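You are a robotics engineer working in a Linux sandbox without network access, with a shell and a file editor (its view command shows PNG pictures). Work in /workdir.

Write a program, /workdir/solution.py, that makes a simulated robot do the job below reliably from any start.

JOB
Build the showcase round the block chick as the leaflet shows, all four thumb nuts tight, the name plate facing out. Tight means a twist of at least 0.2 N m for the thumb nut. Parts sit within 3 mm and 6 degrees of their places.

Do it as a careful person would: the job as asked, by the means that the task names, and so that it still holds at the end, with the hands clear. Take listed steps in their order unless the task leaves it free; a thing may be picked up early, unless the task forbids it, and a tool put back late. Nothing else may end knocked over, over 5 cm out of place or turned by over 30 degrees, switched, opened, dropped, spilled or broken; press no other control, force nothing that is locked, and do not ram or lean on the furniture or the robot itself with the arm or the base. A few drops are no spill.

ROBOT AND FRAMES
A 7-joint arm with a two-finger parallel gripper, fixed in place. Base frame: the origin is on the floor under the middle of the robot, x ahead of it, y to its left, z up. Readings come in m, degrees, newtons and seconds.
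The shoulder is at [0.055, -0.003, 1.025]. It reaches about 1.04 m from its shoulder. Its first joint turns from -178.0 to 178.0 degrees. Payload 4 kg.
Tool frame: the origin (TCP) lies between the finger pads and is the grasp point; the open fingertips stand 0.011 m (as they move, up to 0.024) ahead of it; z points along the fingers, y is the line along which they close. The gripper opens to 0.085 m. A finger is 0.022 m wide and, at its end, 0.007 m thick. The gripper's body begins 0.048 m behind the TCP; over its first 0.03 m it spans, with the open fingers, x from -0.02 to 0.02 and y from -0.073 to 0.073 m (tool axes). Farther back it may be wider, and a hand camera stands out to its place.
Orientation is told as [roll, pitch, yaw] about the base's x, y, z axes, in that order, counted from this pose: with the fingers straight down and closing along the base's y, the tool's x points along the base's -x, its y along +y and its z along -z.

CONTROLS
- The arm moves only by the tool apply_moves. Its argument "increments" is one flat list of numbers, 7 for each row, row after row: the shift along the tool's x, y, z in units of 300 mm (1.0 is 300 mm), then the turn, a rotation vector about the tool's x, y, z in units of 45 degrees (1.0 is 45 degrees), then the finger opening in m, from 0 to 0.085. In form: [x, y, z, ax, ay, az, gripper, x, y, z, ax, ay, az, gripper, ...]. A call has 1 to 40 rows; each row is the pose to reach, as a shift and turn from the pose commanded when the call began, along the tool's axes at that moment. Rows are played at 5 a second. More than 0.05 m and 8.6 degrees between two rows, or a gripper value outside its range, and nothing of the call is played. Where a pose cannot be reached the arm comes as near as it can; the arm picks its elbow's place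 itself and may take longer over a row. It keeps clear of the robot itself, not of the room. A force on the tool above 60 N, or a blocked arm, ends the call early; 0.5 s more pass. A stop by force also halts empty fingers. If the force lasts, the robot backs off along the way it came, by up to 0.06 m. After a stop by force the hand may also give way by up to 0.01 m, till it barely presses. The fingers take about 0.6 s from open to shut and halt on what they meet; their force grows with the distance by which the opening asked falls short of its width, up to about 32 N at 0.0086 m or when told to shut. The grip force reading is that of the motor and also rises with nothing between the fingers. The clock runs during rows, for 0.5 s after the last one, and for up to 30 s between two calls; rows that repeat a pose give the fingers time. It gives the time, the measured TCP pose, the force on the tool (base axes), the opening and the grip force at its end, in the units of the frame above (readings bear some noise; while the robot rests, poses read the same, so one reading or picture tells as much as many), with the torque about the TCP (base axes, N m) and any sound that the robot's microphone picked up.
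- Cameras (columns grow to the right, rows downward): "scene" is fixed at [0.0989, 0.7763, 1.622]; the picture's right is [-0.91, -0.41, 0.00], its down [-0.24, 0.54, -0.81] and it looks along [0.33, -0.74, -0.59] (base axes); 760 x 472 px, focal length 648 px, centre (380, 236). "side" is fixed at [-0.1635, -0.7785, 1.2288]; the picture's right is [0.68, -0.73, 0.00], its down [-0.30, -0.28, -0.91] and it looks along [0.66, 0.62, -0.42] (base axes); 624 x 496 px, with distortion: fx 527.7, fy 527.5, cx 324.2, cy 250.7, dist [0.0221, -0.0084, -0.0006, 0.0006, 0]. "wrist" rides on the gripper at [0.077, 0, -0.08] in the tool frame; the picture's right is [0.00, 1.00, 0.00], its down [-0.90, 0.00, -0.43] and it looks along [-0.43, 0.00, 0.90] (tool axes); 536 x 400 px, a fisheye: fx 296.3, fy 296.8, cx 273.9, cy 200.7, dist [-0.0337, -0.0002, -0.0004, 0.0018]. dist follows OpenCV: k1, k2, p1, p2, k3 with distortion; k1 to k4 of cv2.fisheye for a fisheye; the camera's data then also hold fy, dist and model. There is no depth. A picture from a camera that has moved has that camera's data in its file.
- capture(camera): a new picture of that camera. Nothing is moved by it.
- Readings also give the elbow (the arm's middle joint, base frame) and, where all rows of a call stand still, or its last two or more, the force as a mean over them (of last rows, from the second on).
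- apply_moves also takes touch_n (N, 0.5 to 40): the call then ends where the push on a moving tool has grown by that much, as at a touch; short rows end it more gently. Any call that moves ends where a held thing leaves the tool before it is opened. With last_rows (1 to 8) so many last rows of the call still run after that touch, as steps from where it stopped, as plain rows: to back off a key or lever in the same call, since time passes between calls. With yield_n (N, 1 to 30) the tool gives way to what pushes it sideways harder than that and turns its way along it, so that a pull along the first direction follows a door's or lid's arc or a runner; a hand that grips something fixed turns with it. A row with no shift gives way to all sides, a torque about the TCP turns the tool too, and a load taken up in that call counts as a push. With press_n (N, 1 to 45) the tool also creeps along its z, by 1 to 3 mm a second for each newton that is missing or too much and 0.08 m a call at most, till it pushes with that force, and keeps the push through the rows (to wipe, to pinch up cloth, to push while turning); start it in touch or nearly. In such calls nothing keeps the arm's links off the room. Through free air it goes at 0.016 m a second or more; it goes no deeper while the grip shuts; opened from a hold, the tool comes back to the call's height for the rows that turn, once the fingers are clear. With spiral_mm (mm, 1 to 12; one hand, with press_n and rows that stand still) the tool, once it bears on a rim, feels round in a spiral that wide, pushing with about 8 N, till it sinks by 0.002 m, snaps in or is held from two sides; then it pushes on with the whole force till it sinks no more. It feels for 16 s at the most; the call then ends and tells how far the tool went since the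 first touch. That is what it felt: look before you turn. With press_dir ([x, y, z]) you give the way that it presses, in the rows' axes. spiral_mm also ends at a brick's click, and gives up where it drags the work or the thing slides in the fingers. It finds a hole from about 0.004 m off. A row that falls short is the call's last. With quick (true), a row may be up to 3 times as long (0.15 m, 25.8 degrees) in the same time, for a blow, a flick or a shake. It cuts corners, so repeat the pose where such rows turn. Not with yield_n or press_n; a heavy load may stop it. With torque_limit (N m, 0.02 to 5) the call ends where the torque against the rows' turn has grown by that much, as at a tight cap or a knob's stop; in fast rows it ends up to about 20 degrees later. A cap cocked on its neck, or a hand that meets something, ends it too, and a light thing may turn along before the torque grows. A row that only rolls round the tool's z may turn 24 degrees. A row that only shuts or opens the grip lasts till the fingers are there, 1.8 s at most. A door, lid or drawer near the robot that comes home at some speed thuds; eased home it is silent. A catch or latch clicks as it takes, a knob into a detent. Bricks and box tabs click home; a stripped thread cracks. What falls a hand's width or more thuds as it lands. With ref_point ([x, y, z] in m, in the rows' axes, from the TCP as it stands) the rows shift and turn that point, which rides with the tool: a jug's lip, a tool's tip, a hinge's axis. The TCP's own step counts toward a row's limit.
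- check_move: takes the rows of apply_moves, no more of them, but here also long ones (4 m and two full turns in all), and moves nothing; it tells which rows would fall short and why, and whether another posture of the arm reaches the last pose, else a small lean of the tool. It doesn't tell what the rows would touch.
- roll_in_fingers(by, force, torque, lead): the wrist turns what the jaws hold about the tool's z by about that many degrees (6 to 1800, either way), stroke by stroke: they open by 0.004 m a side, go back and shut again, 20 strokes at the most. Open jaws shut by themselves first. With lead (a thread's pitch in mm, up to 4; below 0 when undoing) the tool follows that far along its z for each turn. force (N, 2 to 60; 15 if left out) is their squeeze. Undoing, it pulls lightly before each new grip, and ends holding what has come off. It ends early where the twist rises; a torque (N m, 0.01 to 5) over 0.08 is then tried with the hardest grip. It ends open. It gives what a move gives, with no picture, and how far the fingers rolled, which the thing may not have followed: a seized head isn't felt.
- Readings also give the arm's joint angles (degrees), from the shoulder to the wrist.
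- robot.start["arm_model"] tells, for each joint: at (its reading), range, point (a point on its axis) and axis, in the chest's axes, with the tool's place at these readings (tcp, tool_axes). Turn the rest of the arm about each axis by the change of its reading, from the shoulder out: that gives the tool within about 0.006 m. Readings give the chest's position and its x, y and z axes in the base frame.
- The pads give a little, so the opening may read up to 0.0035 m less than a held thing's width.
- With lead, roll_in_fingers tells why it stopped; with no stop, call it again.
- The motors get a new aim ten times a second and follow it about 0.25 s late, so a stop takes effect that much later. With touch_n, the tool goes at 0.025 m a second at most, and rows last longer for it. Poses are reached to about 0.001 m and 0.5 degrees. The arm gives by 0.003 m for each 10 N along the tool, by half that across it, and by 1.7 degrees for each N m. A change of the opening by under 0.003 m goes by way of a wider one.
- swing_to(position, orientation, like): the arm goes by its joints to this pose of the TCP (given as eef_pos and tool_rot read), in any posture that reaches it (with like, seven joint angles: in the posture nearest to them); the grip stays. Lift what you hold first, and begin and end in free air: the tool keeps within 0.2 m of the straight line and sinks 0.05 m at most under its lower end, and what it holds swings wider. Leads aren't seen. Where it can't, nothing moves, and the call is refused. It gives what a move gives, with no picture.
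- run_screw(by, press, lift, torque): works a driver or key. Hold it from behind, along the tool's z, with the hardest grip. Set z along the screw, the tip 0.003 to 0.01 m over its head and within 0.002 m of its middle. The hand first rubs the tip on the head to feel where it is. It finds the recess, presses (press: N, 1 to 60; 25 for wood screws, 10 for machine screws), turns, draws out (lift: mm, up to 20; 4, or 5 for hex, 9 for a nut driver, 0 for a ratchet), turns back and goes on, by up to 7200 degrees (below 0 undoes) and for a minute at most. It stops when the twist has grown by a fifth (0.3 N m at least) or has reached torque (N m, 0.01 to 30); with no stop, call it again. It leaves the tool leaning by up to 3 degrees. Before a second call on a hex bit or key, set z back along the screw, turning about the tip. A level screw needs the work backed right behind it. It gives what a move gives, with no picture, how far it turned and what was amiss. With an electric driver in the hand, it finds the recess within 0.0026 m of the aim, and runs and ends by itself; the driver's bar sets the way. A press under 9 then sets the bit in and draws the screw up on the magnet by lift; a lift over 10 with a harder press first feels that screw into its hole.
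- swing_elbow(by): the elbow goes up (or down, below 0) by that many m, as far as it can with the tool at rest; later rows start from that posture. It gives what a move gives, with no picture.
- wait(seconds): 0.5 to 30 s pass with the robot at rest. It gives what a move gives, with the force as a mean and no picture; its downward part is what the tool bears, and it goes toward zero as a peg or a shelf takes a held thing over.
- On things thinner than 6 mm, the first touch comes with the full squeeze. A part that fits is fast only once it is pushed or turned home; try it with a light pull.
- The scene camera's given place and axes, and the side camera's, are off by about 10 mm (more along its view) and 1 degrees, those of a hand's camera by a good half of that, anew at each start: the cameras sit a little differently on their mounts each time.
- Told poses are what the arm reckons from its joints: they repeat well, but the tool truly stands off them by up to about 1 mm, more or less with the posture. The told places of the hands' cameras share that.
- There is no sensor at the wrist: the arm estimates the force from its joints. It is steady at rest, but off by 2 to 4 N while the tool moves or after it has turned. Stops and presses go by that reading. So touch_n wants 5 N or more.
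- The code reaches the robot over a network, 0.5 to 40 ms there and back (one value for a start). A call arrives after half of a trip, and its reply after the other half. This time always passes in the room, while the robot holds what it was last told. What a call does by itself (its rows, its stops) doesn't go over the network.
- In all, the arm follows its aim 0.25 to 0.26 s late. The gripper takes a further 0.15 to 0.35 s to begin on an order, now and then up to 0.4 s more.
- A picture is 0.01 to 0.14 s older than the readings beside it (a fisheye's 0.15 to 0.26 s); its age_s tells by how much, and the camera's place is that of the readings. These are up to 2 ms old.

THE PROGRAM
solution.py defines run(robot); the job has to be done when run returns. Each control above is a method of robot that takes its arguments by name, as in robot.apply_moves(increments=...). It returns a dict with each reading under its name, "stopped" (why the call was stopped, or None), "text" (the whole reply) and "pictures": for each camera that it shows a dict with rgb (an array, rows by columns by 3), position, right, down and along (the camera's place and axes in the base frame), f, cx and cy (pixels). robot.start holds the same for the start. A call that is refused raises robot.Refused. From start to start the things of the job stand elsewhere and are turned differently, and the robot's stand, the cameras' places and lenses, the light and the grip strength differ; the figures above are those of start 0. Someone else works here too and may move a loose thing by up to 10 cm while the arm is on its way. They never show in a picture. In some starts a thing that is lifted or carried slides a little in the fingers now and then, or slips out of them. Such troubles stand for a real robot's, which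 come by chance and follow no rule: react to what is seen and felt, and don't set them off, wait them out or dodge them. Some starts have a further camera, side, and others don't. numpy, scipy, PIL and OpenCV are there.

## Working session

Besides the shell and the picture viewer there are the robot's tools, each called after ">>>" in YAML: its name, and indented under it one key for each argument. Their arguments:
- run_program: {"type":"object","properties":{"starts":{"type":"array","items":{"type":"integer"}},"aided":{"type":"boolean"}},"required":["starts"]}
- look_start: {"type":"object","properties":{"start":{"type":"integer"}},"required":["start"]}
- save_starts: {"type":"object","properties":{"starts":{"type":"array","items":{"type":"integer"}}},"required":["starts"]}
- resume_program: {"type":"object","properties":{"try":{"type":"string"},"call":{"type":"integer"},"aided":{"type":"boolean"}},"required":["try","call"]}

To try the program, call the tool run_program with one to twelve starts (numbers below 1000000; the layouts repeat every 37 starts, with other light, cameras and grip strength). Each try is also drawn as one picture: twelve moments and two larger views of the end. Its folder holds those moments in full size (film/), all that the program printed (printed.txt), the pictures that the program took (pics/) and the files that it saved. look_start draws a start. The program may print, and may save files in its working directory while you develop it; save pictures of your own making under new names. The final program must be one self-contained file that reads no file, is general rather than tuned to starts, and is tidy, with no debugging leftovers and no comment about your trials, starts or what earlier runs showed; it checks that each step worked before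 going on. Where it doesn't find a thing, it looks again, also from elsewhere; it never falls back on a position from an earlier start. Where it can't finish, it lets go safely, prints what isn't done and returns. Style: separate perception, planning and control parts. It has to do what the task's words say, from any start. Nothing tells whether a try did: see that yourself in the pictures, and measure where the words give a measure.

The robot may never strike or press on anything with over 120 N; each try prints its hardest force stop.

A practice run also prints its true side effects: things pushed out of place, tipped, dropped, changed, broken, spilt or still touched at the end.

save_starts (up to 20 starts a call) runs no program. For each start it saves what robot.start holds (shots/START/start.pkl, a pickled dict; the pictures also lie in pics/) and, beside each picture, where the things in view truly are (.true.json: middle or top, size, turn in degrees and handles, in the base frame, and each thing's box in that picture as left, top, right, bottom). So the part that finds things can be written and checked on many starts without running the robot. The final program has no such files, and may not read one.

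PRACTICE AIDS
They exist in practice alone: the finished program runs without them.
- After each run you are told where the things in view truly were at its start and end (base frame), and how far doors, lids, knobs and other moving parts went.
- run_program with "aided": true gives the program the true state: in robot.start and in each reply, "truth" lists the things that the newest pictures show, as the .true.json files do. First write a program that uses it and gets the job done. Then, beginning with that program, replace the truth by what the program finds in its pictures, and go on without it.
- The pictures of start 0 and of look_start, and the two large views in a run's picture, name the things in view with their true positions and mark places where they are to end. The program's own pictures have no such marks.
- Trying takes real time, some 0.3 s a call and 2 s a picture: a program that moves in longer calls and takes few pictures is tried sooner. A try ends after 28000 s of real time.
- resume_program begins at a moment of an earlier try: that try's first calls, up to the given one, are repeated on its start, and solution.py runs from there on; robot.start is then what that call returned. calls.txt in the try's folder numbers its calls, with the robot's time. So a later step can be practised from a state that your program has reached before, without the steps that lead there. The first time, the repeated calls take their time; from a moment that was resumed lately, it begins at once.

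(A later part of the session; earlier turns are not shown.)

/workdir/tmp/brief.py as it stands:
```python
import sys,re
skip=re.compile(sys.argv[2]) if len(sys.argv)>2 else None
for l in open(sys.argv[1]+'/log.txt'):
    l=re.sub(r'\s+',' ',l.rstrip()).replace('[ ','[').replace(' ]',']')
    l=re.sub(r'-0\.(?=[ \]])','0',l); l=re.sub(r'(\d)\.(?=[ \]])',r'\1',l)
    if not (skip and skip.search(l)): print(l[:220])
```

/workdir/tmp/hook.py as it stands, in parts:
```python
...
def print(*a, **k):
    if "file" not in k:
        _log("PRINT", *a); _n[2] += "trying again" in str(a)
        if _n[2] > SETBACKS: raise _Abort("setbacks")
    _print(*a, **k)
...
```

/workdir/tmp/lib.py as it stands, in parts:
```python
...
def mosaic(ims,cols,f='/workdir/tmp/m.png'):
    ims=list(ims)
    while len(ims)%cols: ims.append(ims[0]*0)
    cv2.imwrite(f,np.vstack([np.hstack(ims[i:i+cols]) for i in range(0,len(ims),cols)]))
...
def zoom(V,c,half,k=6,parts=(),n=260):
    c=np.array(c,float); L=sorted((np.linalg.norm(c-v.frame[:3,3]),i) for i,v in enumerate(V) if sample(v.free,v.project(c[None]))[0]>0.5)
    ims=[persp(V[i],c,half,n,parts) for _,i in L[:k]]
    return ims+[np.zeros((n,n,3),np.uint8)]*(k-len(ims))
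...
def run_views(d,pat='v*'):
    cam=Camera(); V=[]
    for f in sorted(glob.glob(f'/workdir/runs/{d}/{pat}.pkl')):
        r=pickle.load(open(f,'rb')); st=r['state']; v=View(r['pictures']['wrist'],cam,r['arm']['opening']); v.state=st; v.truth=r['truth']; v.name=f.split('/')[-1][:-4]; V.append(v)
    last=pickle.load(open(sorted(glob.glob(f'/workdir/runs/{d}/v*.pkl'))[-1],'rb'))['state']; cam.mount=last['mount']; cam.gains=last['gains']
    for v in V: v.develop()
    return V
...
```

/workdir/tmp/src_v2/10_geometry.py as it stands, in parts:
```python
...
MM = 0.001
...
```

>>> run_program:
  starts: [0,2,5,8,1,3,4,7]
  aided: true

```text
start 0: the program ran to its end; ended at 234 s after 153 calls; force stops 0; side effects: none; picture: runs/016_start0/film.png
truly, at the start (base frame, m): showcase base middle [0.485, -0.189, 0.816], turned 7.0 degrees; thrust bearing middle [0.469, -0.358, 0.754], turned 166.0 degrees; red turntable middle [0.38, -0.525, 0.762], turned -90.0 degrees; block chick middle [0.532, -0.373, 0.776], turned 7.0 degrees; showcase lid middle [0.535, -0.505, 0.765], turned -90.0 degrees; slotted post middle [0.37, -0.045, 0.799], turned -90.0 degrees; clear pane middle [0.385, 0.09, 0.797], turned -90.0 degrees; slotted post middle [0.44, -0.045, 0.799], turned -90.0 degrees; clear pane middle [0.445, 0.09, 0.797], turned -90.0 degrees; slotted post middle [0.51, -0.045, 0.799], turned -90.0 degrees; clear pane middle [0.505, 0.09, 0.797], turned -90.0 degrees; slotted post middle [0.58, -0.045, 0.799], turned -90.0 degrees; clear pane middle [0.565, 0.09, 0.797], turned -90.0 degrees; name plate middle [0.585, -0.365, 0.763], turned -90.0 degrees; thumb nut middle [0.297, -0.384, 0.747], turned 74.0 degrees; thumb nut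 middle [0.289, -0.276, 0.747], turned 69.0 degrees
truly, at the end (base frame, m): showcase base middle [0.486, -0.189, 0.816], turned 7.0 degrees; thrust bearing middle [0.469, -0.358, 0.754], turned 166.0 degrees; red turntable middle [0.38, -0.525, 0.762], turned -90.0 degrees; block chick middle [0.532, -0.373, 0.776], turned 7.0 degrees; showcase lid middle [0.535, -0.505, 0.765], turned -90.0 degrees; slotted post middle [0.544, -0.102, 0.817], turned -83.0 degrees; clear pane middle [0.382, 0.091, 0.797], turned -90.0 degrees; slotted post middle [0.409, -0.119, 0.817], turned -84.0 degrees; clear pane middle [0.415, 0.09, 0.798], turned -90.0 degrees; slotted post middle [0.424, -0.254, 0.817], turned -83.0 degrees; clear pane middle [0.505, 0.09, 0.797], turned -90.0 degrees; slotted post middle [0.56, -0.238, 0.817], turned -83.0 degrees; clear pane middle [0.565, 0.089, 0.797], turned -90.0 degrees; name plate middle [0.585, -0.365, 0.763], turned -90.0 degrees; thumb nut middle [0.297, -0.384, 0.747], turned 74.0 degrees; thumb nut middle [0.289, -0.276, 0.747], turned 69.0 degrees
Not in place or not tight: bearing, turntable, chick, post, post, post, post, pane, pane, pane, pane, lid, nut, nut, nut, nut, name plate.

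start 2: the program ran to its end; ended at 239 s after 159 calls; force stops 0; side effects: none; picture: runs/016_start2/film.png
truly, at the start (base frame, m): showcase base middle [0.499, -0.095, 0.816], turned 101.0 degrees; thrust bearing middle [0.405, -0.27, 0.754], turned 77.0 degrees; red turntable middle [0.387, -0.367, 0.762], turned 93.0 degrees; block chick middle [0.49, -0.25, 0.776], turned -175.0 degrees; showcase lid middle [0.535, -0.405, 0.765], turned -90.0 degrees; slotted post middle [0.37, 0.055, 0.799], turned -90.0 degrees; clear pane middle [0.385, 0.19, 0.797], turned -90.0 degrees; slotted post middle [0.44, 0.055, 0.799], turned -90.0 degrees; clear pane middle [0.445, 0.19, 0.797], turned -90.0 degrees; slotted post middle [0.51, 0.055, 0.799], turned -90.0 degrees; clear pane middle [0.505, 0.19, 0.797], turned -90.0 degrees; slotted post middle [0.58, 0.055, 0.799], turned -90.0 degrees; clear pane middle [0.565, 0.19, 0.797], turned -90.0 degrees; name plate middle [0.585, -0.265, 0.763], turned -90.0 degrees; thumb nut middle [0.387, 0.291, 0.75], turned -16.0 degrees; thumb nut middle [0.294, 0.129, 0.747], turned -14.0 degrees
truly, at the end (base frame, m): showcase base middle [0.499, -0.095, 0.816], turned 101.0 degrees; thrust bearing middle [0.405, -0.27, 0.754], turned 77.0 degrees; red turntable middle [0.387, -0.367, 0.762], turned 93.0 degrees; block chick middle [0.491, -0.25, 0.776], turned -175.0 degrees; showcase lid middle [0.535, -0.405, 0.765], turned -90.0 degrees; slotted post middle [0.41, -0.044, 0.817], turned -79.0 degrees; clear pane middle [0.385, 0.19, 0.797], turned -90.0 degrees; slotted post middle [0.436, -0.178, 0.817], turned -169.0 degrees; clear pane middle [0.445, 0.191, 0.797], turned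 -90.0 degrees; slotted post middle [0.57, -0.15, 0.817], turned -79.0 degrees; clear pane middle [0.502, 0.19, 0.797], turned -90.0 degrees; slotted post middle [0.543, -0.017, 0.817], turned -78.0 degrees; clear pane middle [0.535, 0.189, 0.798], turned -90.0 degrees; name plate middle [0.585, -0.265, 0.763], turned -90.0 degrees; thumb nut middle [0.387, 0.291, 0.75], turned -16.0 degrees; thumb nut middle [0.294, 0.129, 0.747], turned -14.0 degrees
Not in place or not tight: bearing, turntable, chick, post, post, post, post, pane, pane, pane, pane, lid, nut, nut, nut, nut, name plate.

start 5: the program ran to its end; ended at 279 s after 195 calls; force stops 0; side effects: none; picture: runs/016_start5/film.png
truly, at the start (base frame, m): showcase base middle [0.455, 0.402, 0.816], turned 136.0 degrees; thrust bearing middle [0.574, 0.31, 0.754], turned 169.0 degrees; red turntable middle [0.605, 0.074, 0.762], turned -45.0 degrees; block chick middle [0.539, 0.22, 0.776], turned 67.0 degrees; showcase lid middle [0.7, 0.198, 0.765], turned -45.0 degrees; slotted post middle [0.258, 0.407, 0.799], turned -45.0 degrees; clear pane middle [0.173, 0.513, 0.797], turned -45.0 degrees; slotted post middle [0.308, 0.456, 0.799], turned -45.0 degrees; clear pane middle [0.216, 0.555, 0.797], turned -45.0 degrees; slotted post middle [0.357, 0.506, 0.799], turned -45.0 degrees; clear pane middle [0.258, 0.598, 0.797], turned -45.0 degrees; slotted post middle [0.407, 0.555, 0.799], turned -45.0 degrees; clear pane middle [0.301, 0.64, 0.797], turned -45.0 degrees; name plate middle [0.636, 0.332, 0.763], turned -45.0 degrees; thumb nut middle [0.114, 0.51, 0.756], turned -60.0 degrees; thumb nut middle [0.206, 0.419, 0.756], turned 101.0 degrees
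truly, at the end (base frame, m): showcase base middle [0.456, 0.402, 0.816], turned 136.0 degrees; thrust bearing middle [0.574, 0.31, 0.754], turned 169.0 degrees; red turntable middle [0.605, 0.074, 0.762], turned -45.0 degrees; block chick middle [0.539, 0.22, 0.776], turned 67.0 degrees; showcase lid middle [0.7, 0.198, 0.765], turned -45.0 degrees; slotted post middle [0.353, 0.394, 0.817], turned -44.0 degrees; clear pane middle [0.172, 0.51, 0.797], turned -45.0 degrees; slotted post middle [0.45, 0.298, 0.817], turned -44.0 degrees; clear pane middle [0.194, 0.534, 0.798], turned -45.0 degrees; slotted post middle [0.545, 0.396, 0.817], turned -44.0 degrees; clear pane middle [0.301, 0.512, 0.778], turned -19.0 degrees; slotted post middle [0.448, 0.492, 0.817], turned -44.0 degrees; clear pane middle [0.302, 0.641, 0.797], turned -45.0 degrees; name plate middle [0.636, 0.332, 0.763], turned -45.0 degrees; thumb nut middle [0.114, 0.51, 0.756], turned -60.0 degrees; thumb nut middle [0.207, 0.419, 0.756], turned 101.0 degrees
Not in place or not tight: bearing, turntable, chick, post, post, post, post, pane, pane, pane, pane, lid, nut, nut, nut, nut, name plate.

start 8: the program ran to its end; ended at 182 s after 130 calls; force stops 0; side effects: none; picture: runs/016_start8/film.png
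truly, at the start (base frame, m): showcase base middle [0.474, 0.382, 0.816], turned -45.0 degrees; thrust bearing middle [0.556, 0.17, 0.754], turned -59.0 degrees; red turntable middle [0.605, 0.074, 0.762], turned -45.0 degrees; block chick middle [0.347, 0.269, 0.776], turned -143.0 degrees; showcase lid middle [0.7, 0.198, 0.765], turned -45.0 degrees; slotted post middle [0.258, 0.407, 0.799], turned -45.0 degrees; clear pane middle [0.173, 0.513, 0.797], turned -45.0 degrees; slotted post middle [0.308, 0.456, 0.799], turned -45.0 degrees; clear pane middle [0.216, 0.555, 0.797], turned -45.0 degrees; slotted post middle [0.357, 0.506, 0.799], turned -45.0 degrees; clear pane middle [0.258, 0.598, 0.797], turned -45.0 degrees; slotted post middle [0.407, 0.555, 0.799], turned -45.0 degrees; clear pane middle [0.301, 0.64, 0.797], turned -45.0 degrees; name plate middle [0.636, 0.332, 0.763], turned -45.0 degrees; thumb nut middle [0.522, 0.532, 0.75], turned -24.0 degrees; thumb nut middle [0.102, 0.444, 0.747], turned 15.0 degrees
truly, at the end (base frame, m): showcase base middle [0.474, 0.382, 0.816], turned -45.0 degrees; thrust bearing middle [0.556, 0.17, 0.754], turned -59.0 degrees; red turntable middle [0.605, 0.074, 0.762], turned -45.0 degrees; block chick middle [0.347, 0.269, 0.776], turned -143.0 degrees; showcase lid middle [0.7, 0.198, 0.765], turned -45.0 degrees; slotted post middle [0.578, 0.39, 0.817], turned -45.0 degrees; clear pane middle [0.173, 0.513, 0.797], turned -45.0 degrees; slotted post middle [0.482, 0.486, 0.817], turned -45.0 degrees; clear pane middle [0.216, 0.555, 0.797], turned -45.0 degrees; slotted post middle [0.315, 0.297, 0.763], turned -40.0 degrees; clear pane middle [0.258, 0.598, 0.797], turned -45.0 degrees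; slotted post middle [0.407, 0.555, 0.799], turned -45.0 degrees; clear pane middle [0.301, 0.64, 0.797], turned -45.0 degrees; name plate middle [0.636, 0.332, 0.763], turned -45.0 degrees; thumb nut middle [0.523, 0.533, 0.75], turned -24.0 degrees; thumb nut middle [0.102, 0.444, 0.747], turned 15.0 degrees
post: it isn't in its place; trying again
Stopped: the post can't be found.
Not in place or not tight: bearing, turntable, chick, post, post, post, post, pane, pane, pane, pane, lid, nut, nut, nut, nut, name plate.

start 1: the program ran to its end; ended at 234 s after 164 calls; force stops 0; side effects: none; picture: runs/016_start1/film.png
truly, at the start (base frame, m): showcase base middle [0.58, 0.346, 0.816], turned -45.0 degrees; thrust bearing middle [0.462, 0.159, 0.745], turned 43.0 degrees; red turntable middle [0.724, 0.01, 0.762], turned 77.0 degrees; block chick middle [0.64, 0.099, 0.776], turned 116.0 degrees; showcase lid middle [0.806, 0.163, 0.765], turned -45.0 degrees; slotted post middle [0.364, 0.371, 0.799], turned -45.0 degrees; clear pane middle [0.279, 0.477, 0.797], turned -45.0 degrees; slotted post middle [0.414, 0.421, 0.799], turned -45.0 degrees; clear pane middle [0.322, 0.52, 0.797], turned -45.0 degrees; slotted post middle [0.463, 0.47, 0.799], turned -45.0 degrees; clear pane middle [0.364, 0.562, 0.797], turned -45.0 degrees; slotted post middle [0.513, 0.52, 0.799], turned -45.0 degrees; clear pane middle [0.407, 0.605, 0.797], turned -45.0 degrees; name plate middle [0.742, 0.297, 0.763], turned -45.0 degrees; thumb nut middle [0.257, 0.451, 0.756], turned 92.0 degrees; thumb nut middle [0.326, 0.297, 0.747], turned 67.0 degrees
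truly, at the end (base frame, m): showcase base middle [0.58, 0.346, 0.816], turned -45.0 degrees; thrust bearing middle [0.465, 0.159, 0.745], turned 41.0 degrees; red turntable middle [0.724, 0.01, 0.762], turned 77.0 degrees; block chick middle [0.634, 0.119, 0.776], turned 130.0 degrees; showcase lid middle [0.806, 0.163, 0.765], turned -45.0 degrees; slotted post middle [0.364, 0.372, 0.799], turned -48.0 degrees; clear pane middle [0.279, 0.477, 0.797], turned -45.0 degrees; slotted post middle [0.458, 0.369, 0.799], turned -53.0 degrees; clear pane middle [0.322, 0.52, 0.797], turned -45.0 degrees; slotted post middle [0.463, 0.47, 0.799], turned -45.0 degrees; clear pane middle [0.364, 0.562, 0.797], turned -45.0 degrees; slotted post middle [0.513, 0.52, 0.799], turned -45.0 degrees; clear pane middle [0.407, 0.605, 0.797], turned -45.0 degrees; name plate middle [0.742, 0.298, 0.763], turned -45.0 degrees; thumb nut middle [0.257, 0.451, 0.756], turned 92.0 degrees; thumb nut middle [0.313, 0.284, 0.747], turned 160.0 degrees
Not in place or not tight: bearing, turntable, chick, post, post, post, post, pane, pane, pane, pane, lid, nut, nut, nut, nut, name plate.

start 3: the program ran to its end; ended at 229 s after 164 calls; force stops 0; side effects: none; picture: runs/016_start3/film.png
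truly, at the start (base frame, m): showcase base middle [0.403, 0.382, 0.816], turned -45.0 degrees; thrust bearing middle [0.377, 0.189, 0.754], turned 147.0 degrees; red turntable middle [0.534, 0.074, 0.762], turned -45.0 degrees; block chick middle [0.316, 0.273, 0.776], turned 125.0 degrees; showcase lid middle [0.629, 0.198, 0.765], turned -45.0 degrees; slotted post middle [0.187, 0.407, 0.799], turned -45.0 degrees; clear pane middle [0.103, 0.513, 0.797], turned -45.0 degrees; slotted post middle [0.237, 0.456, 0.799], turned -45.0 degrees; clear pane middle [0.145, 0.555, 0.797], turned -45.0 degrees; slotted post middle [0.286, 0.506, 0.799], turned -45.0 degrees; clear pane middle [0.187, 0.598, 0.797], turned -45.0 degrees; slotted post middle [0.336, 0.555, 0.799], turned -45.0 degrees; clear pane middle [0.23, 0.64, 0.797], turned -45.0 degrees; name plate middle [0.566, 0.332, 0.763], turned -45.0 degrees; thumb nut middle [0.112, 0.363, 0.747], turned -109.0 degrees; thumb nut middle [0.261, 0.418, 0.756], turned -17.0 degrees
truly, at the end (base frame, m): showcase base middle [0.403, 0.382, 0.816], turned -45.0 degrees; thrust bearing middle [0.375, 0.252, 0.764], turned 155.0 degrees; red turntable middle [0.534, 0.074, 0.762], turned -45.0 degrees; block chick middle [0.316, 0.272, 0.776], turned 127.0 degrees; showcase lid middle [0.629, 0.198, 0.765], turned -45.0 degrees; slotted post middle [0.187, 0.407, 0.799], turned -45.0 degrees; clear pane middle [0.103, 0.513, 0.797], turned -45.0 degrees; slotted post middle [0.237, 0.456, 0.799], turned -44.0 degrees; clear pane middle [0.145, 0.555, 0.797], turned -45.0 degrees; slotted post middle [0.286, 0.506, 0.799], turned -40.0 degrees; clear pane middle [0.187, 0.598, 0.797], turned -45.0 degrees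; slotted post middle [0.336, 0.555, 0.799], turned -45.0 degrees; clear pane middle [0.23, 0.64, 0.797], turned -45.0 degrees; name plate middle [0.567, 0.332, 0.763], turned -45.0 degrees; thumb nut middle [0.112, 0.363, 0.747], turned -109.0 degrees; thumb nut middle [0.261, 0.418, 0.756], turned -17.0 degrees
Not in place or not tight: bearing, turntable, chick, post, post, post, post, pane, pane, pane, pane, lid, nut, nut, nut, nut, name plate.

start 4: the program ran to its end; ended at 228 s after 156 calls; force stops 0; side effects: none; picture: runs/016_start4/film.png
truly, at the start (base frame, m): showcase base middle [0.508, 0.287, 0.816], turned 140.0 degrees; thrust bearing middle [0.5, 0.059, 0.754], turned 109.0 degrees; red turntable middle [0.64, -0.032, 0.762], turned -45.0 degrees; block chick middle [0.363, 0.196, 0.776], turned -115.0 degrees; showcase lid middle [0.735, 0.092, 0.765], turned -45.0 degrees; slotted post middle [0.293, 0.301, 0.799], turned -45.0 degrees; clear pane middle [0.209, 0.407, 0.797], turned -45.0 degrees; slotted post middle [0.343, 0.35, 0.799], turned -45.0 degrees; clear pane middle [0.251, 0.449, 0.797], turned -45.0 degrees; slotted post middle [0.392, 0.4, 0.799], turned -45.0 degrees; clear pane middle [0.293, 0.491, 0.797], turned -45.0 degrees; slotted post middle [0.442, 0.449, 0.799], turned -45.0 degrees; clear pane middle [0.336, 0.534, 0.797], turned -45.0 degrees; name plate middle [0.672, 0.226, 0.763], turned -45.0 degrees; thumb nut middle [0.274, 0.204, 0.747], turned -40.0 degrees; thumb nut middle [0.198, 0.289, 0.747], turned 55.0 degrees
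truly, at the end (base frame, m): showcase base middle [0.508, 0.287, 0.816], turned 140.0 degrees; thrust bearing middle [0.5, 0.059, 0.754], turned 113.0 degrees; red turntable middle [0.64, -0.032, 0.762], turned -45.0 degrees; block chick middle [0.376, 0.234, 0.773], turned -106.0 degrees; showcase lid middle [0.735, 0.092, 0.765], turned -45.0 degrees; slotted post middle [0.293, 0.301, 0.799], turned -45.0 degrees; clear pane middle [0.209, 0.407, 0.797], turned -45.0 degrees; slotted post middle [0.395, 0.371, 0.76], turned -69.0 degrees; clear pane middle [0.251, 0.449, 0.797], turned -45.0 degrees; slotted post middle [0.409, 0.433, 0.799], turned -42.0 degrees; clear pane middle [0.293, 0.491, 0.797], turned -45.0 degrees; slotted post middle [0.443, 0.45, 0.799], turned -45.0 degrees; clear pane middle [0.336, 0.534, 0.797], turned -45.0 degrees; name plate middle [0.663, 0.236, 0.763], turned -45.0 degrees; thumb nut middle [0.325, 0.23, 0.756], turned -60.0 degrees; thumb nut middle [0.198, 0.286, 0.747], turned 55.0 degrees
Not in place or not tight: bearing, turntable, chick, post, post, post, post, pane, pane, pane, pane, lid, nut, nut, nut, nut, name plate.

start 7: the program ran to its end; ended at 247 s after 172 calls; force stops 0; side effects: none; picture: runs/016_start7/film.png
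truly, at the start (base frame, m): showcase base middle [0.509, 0.346, 0.816], turned -45.0 degrees; thrust bearing middle [0.634, 0.255, 0.754], turned 85.0 degrees; red turntable middle [0.653, 0.008, 0.762], turned -67.0 degrees; block chick middle [0.58, 0.198, 0.776], turned -31.0 degrees; showcase lid middle [0.735, 0.163, 0.765], turned -45.0 degrees; slotted post middle [0.293, 0.371, 0.799], turned -45.0 degrees; clear pane middle [0.209, 0.477, 0.797], turned -45.0 degrees; slotted post middle [0.343, 0.421, 0.799], turned -45.0 degrees; clear pane middle [0.251, 0.52, 0.797], turned -45.0 degrees; slotted post middle [0.392, 0.47, 0.799], turned -45.0 degrees; clear pane middle [0.293, 0.562, 0.797], turned -45.0 degrees; slotted post middle [0.442, 0.52, 0.799], turned -45.0 degrees; clear pane middle [0.336, 0.605, 0.797], turned -45.0 degrees; name plate middle [0.672, 0.297, 0.763], turned -45.0 degrees; thumb nut middle [0.332, 0.345, 0.756], turned 148.0 degrees; thumb nut middle [0.308, 0.248, 0.747], turned -124.0 degrees
truly, at the end (base frame, m): showcase base middle [0.509, 0.346, 0.816], turned -45.0 degrees; thrust bearing middle [0.618, 0.283, 0.754], turned 81.0 degrees; red turntable middle [0.653, 0.008, 0.762], turned -67.0 degrees; block chick middle [0.581, 0.2, 0.776], turned -32.0 degrees; showcase lid middle [0.735, 0.163, 0.765], turned -45.0 degrees; slotted post middle [0.293, 0.371, 0.799], turned -45.0 degrees; clear pane middle [0.209, 0.477, 0.797], turned -45.0 degrees; slotted post middle [0.342, 0.421, 0.799], turned -48.0 degrees; clear pane middle [0.251, 0.52, 0.797], turned -45.0 degrees; slotted post middle [0.47, 0.439, 0.777], turned -45.0 degrees; clear pane middle [0.293, 0.562, 0.797], turned -45.0 degrees;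 slotted post middle [0.442, 0.52, 0.799], turned -45.0 degrees; clear pane middle [0.336, 0.605, 0.797], turned -45.0 degrees; name plate middle [0.679, 0.307, 0.757], turned -45.0 degrees; thumb nut middle [0.332, 0.345, 0.756], turned 148.0 degrees; thumb nut middle [0.308, 0.247, 0.747], turned -126.0 degrees
Not in place or not tight: bearing, turntable, chick, post, post, post, post, pane, pane, pane, pane, lid, nut, nut, nut, nut, name plate.
```

```bash
cd /workdir; python3 - <<'E'
import re,glob,ast
for s in (0,2,5,1,3,4,7):
    L=open(f'runs/016_start{s}/log.txt').read().split('\n'); print('start',s)
    prev=None
    for l in L:
        if 'DROP' in l: d=' '.join(l.split()[1:])
        if 'thud' in l: d+=' thud'
        if 'TRUTH' in l:
            T=ast.literal_eval(l[l.index('[('):]); print('  ',d,[(tuple(int(x*1000) for x in t[1]),t[3]) for t in T if t[3]] )
E
python3 tmp/brief.py runs/016_start8 | awk '$1>95' | cut -c1-170 | head -40; ls runs/016_start8 | tr '\n' ' '
```

```text
start 0
   c85 DROP pane row 2 []
   c98 DROP pane row 3 [((382, 91, 797), 4), ((415, 90, 798), 42)]
   c111 DROP pane row 3 [((382, 91, 797), 4), ((415, 90, 798), 42)]
   c124 DROP pane row 2 [((382, 91, 797), 4), ((415, 90, 798), 42)]
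start 2
   c91 DROP pane row 3 []
   c104 DROP pane row 3 []
   c117 DROP pane row 2 []
   c130 DROP pane row 4 [((502, 190, 797), 4), ((535, 189, 798), 42)]
start 5
   c127 DROP pane row 4 []
   c140 DROP pane row 6 thud [((172, 510, 797), 4), ((194, 534, 798), 42)]
   c153 DROP pane row 8 thud [((172, 510, 797), 4), ((194, 534, 798), 42), ((301, 512, 778), 55)]
   c166 DROP pane row 5 thud [((172, 510, 797), 4), ((194, 534, 798), 42), ((301, 512, 778), 55), ((302, 641, 797), 3)]
start 1
   c25 DROP chick row 8 thud []
   c38 DROP post row 3 []
   c51 DROP post row 8 thud []
   c73 DROP post row 5 []
   c96 DROP name plate row 5 []
   c109 DROP nut row 8 thud [((313, 284, 747), 180)]
   c122 DROP nut row 2 [((313, 284, 747), 180)]
   c135 DROP bearing row 4 []
start 3
   c25 DROP chick row 3 []
   c38 DROP post row 2 []
   c51 DROP post row 5 thud []
   c73 DROP post row 4 []
   c87 DROP name plate row 2 []
   c100 DROP nut row 5 thud []
   c113 DROP nut row 3 []
   c126 DROP bearing row 8 thud [((375, 252, 764), 32)]
start 4
   c25 DROP chick row 4 [((376, 234, 773), 77)]
   c38 DROP post row 4 []
   c51 DROP post row 4 [((366, 361, 803), 32)]
   c64 DROP post row 5 [((395, 371, 760), 90), ((409, 433, 799), 20), ((443, 450, 799), 3)]
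   c87 DROP name plate row 8 thud []
   c100 DROP nut row 8 thud [((325, 230, 756), 180)]
   c114 DROP nut row 3 [((325, 230, 756), 180)]
   c127 DROP bearing row 4 []
start 7
   c127 DROP bearing row 4 []
   c46 DROP post row 5 []
   c59 DROP post row 4 []
   c81 DROP post row 8 thud [((470, 439, 777), 68)]
   c104 DROP name plate row 5 [((679, 307, 757), 116)]
   c117 DROP nut row 2 []
   c130 DROP nut row 3 []
   c130 DROP nut row 3 []
 97.9 c58 sink to -2.0: -0.0
 97.9 c59 v21 hand post q0.88/73 n10 tool d[-0.2 0 0] r[0 0.1 0] ERR[-0.4 0 0.1] dy0.4
 97.9 c59 lower True post
 101.2 c62 v22 confirm base True q0.78/190 d [0.5 -0.2 0] ERR[-0.1 0.2 0.1] dy0.2
 101.2 c62 v22 sight post q1.00/55 [0.4 0.3 0] ERR[-1 -0.3 0.1] dy0.4
 101.2 c62 MOUNT post cpu 17 real 213
 101.2 c62 GRASP post lean 0 at [0 0 89.5] open 40
 103.5 c64 v23 confirm post True q1.00/60 d [0.6 -0.8 0] ERR[0.3 -0.3 0.1] dy-0.2
 107.9 c67 held 22.0 g41.0
 111.0 c69 v24 hand post q0.81/78 n10 tool d[-1.2 0.1 -0.1] r[0.3 0 0.1] ERR[-0.4 0 0.4] dy-0.5 TILT1
 111.0 c69 v24 sight rod tip q1.00/16 [0.2 1.3 0]
 112.5 c71 > apply 8 {'touch': 6} [385.7 392.3 973.1] [0.4 0.2 -135.1] F [-0.4 0.4 0.7] Tz 0.03 o22.0 g41.2 J7 -16 row 7: touch; the commanded pose now lies on the row's 
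 114.5 c72 > apply 4 {'touch': 6} [386.3 391.7 972.3] [0.3 -0.4 -134.6] F [-0.7 -1 -1.4] Tz -0.13 o22.0 g40.4 J7 -15 row 4: touch; the commanded pose now lies on the row'
 115.7 c72 sink to 109.0: 115.6
 115.7 c72 lower False post
 116.7 c74 > apply 4 {} [364.4 369.1 1013.6] [0.3 -0.3 -134.6] F [-1 -0.1 -0.3] Tz -0.09 o0.0 g21.1 J7 -14 ['heard: thud']
 120.7 c77 v25 confirm base True q0.95/205 d [0.6 0.5 0] ERR[0.4 0.6 0.1] dy0.0
 120.7 c77 v25 sight post best q0.27 NONE
 122.1 c79 v26 confirm base True q0.91/351 d [-0.6 0.3 0] ERR[-0.2 0.9 0.1] dy-0.1
 122.1 c79 v26 sight post best q0.25 NONE
 124.4 c81 v27 confirm base True q0.86/337 d [0.6 0.3 0] ERR[0.4 1.2 0.1] dy-0.0
 124.4 c81 v27 sight post best q0.39 NONE
 126.5 c83 v28 confirm base True q0.88/272 d [-0.2 -1 0] ERR[0.2 0.2 0.1] dy-0.3
 126.5 c83 v28 sight post best q0.20 NONE
 126.5 c83 PRINT post: it isn't in its place; trying again
 126.5 c83 SEARCH post [363.2 367.1 923.9] y45.5 t0.2
 178.5 c129 PRINT Stopped: the post can't be found.
 181.6 c130 PRINT Not in place or not tight: bearing, turntable, chick, post, post, post, post, pane, pane, pane, pane, lid, nut, nut, nut, nut, name plate.
 181.6 c130 END real 349
calls.txt film film.png log.txt pics printed.txt solution.py v001_view_from.pkl v002_view_from.pkl v003_view_from.pkl v004_view_from.pkl v005_view_from.pkl v006_view_from.pkl v007_view_from.pkl v008_view_from.pkl v009_view_from.pkl v010_view_from.pkl v011_grasp.pkl v012_aim.pkl v013_aim.pkl v014_aim.pkl v015_turned.pkl v016_turned.pkl v017_seen_in.pkl v018_grasp.pkl v019_aim.pkl v020_turned.pkl v021_turned.pkl v022_seen_in.pkl v023_grasp.pkl v024_aim.pkl v025_seen_in.pkl v026_view_from.pkl v027_view_from.pkl v028_view_from.pkl v029_view_from.pkl v030_view_from.pkl v031_view_from.pkl v032_view_from.pkl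 v033_view_from.pkl v034_view_from.pkl v035_view_from.pkl v036_view_from.pkl v037_view_from.pkl v038_view_from.pkl v039_view_from.pkl v040_view_from.pkl v041_view_from.pkl v042_view_from.pkl v043_view_from.pkl v044_view_from.pkl v045_view_from.pkl v046_view_from.pkl v047_view_from.pkl v048_view_from.pkl v049_view_from.pkl v050_view_from.pkl v051_view_from.pkl 
```

```bash
cd /workdir; cat > tmp/b4.py <<'E'
exec(open('tmp/lib.py').read())
CASES=[(0,'pane',(415,90,798)),(5,'pane',(301,512,778)),(4,'chick',(376,234,773)),(4,'post',(409,433,799)),(7,'post',(470,439,777)),(7,'plate',(679,307,757)),(1,'nut',(313,284,747)),(3,'bearing',(375,252,764)),(8,'post',(315,297,763))]
ims=[]
for s,n,c in CASES[int(sys.argv[1]):int(sys.argv[2])]:
    V=run_views(f'016_start{s}')[-10:]; ims+=zoom(V,np.array(c)*MM,{'pane':0.11,'post':0.08,'nut':0.03}.get(n,0.055),5,n=300)
mosaic(ims,5)
E
OMP_NUM_THREADS=1 python3 tmp/b4.py 0 5; cp tmp/m.png tmp/m1.png; OMP_NUM_THREADS=1 python3 tmp/b4.py 5 9
```

```text
(no output)
```

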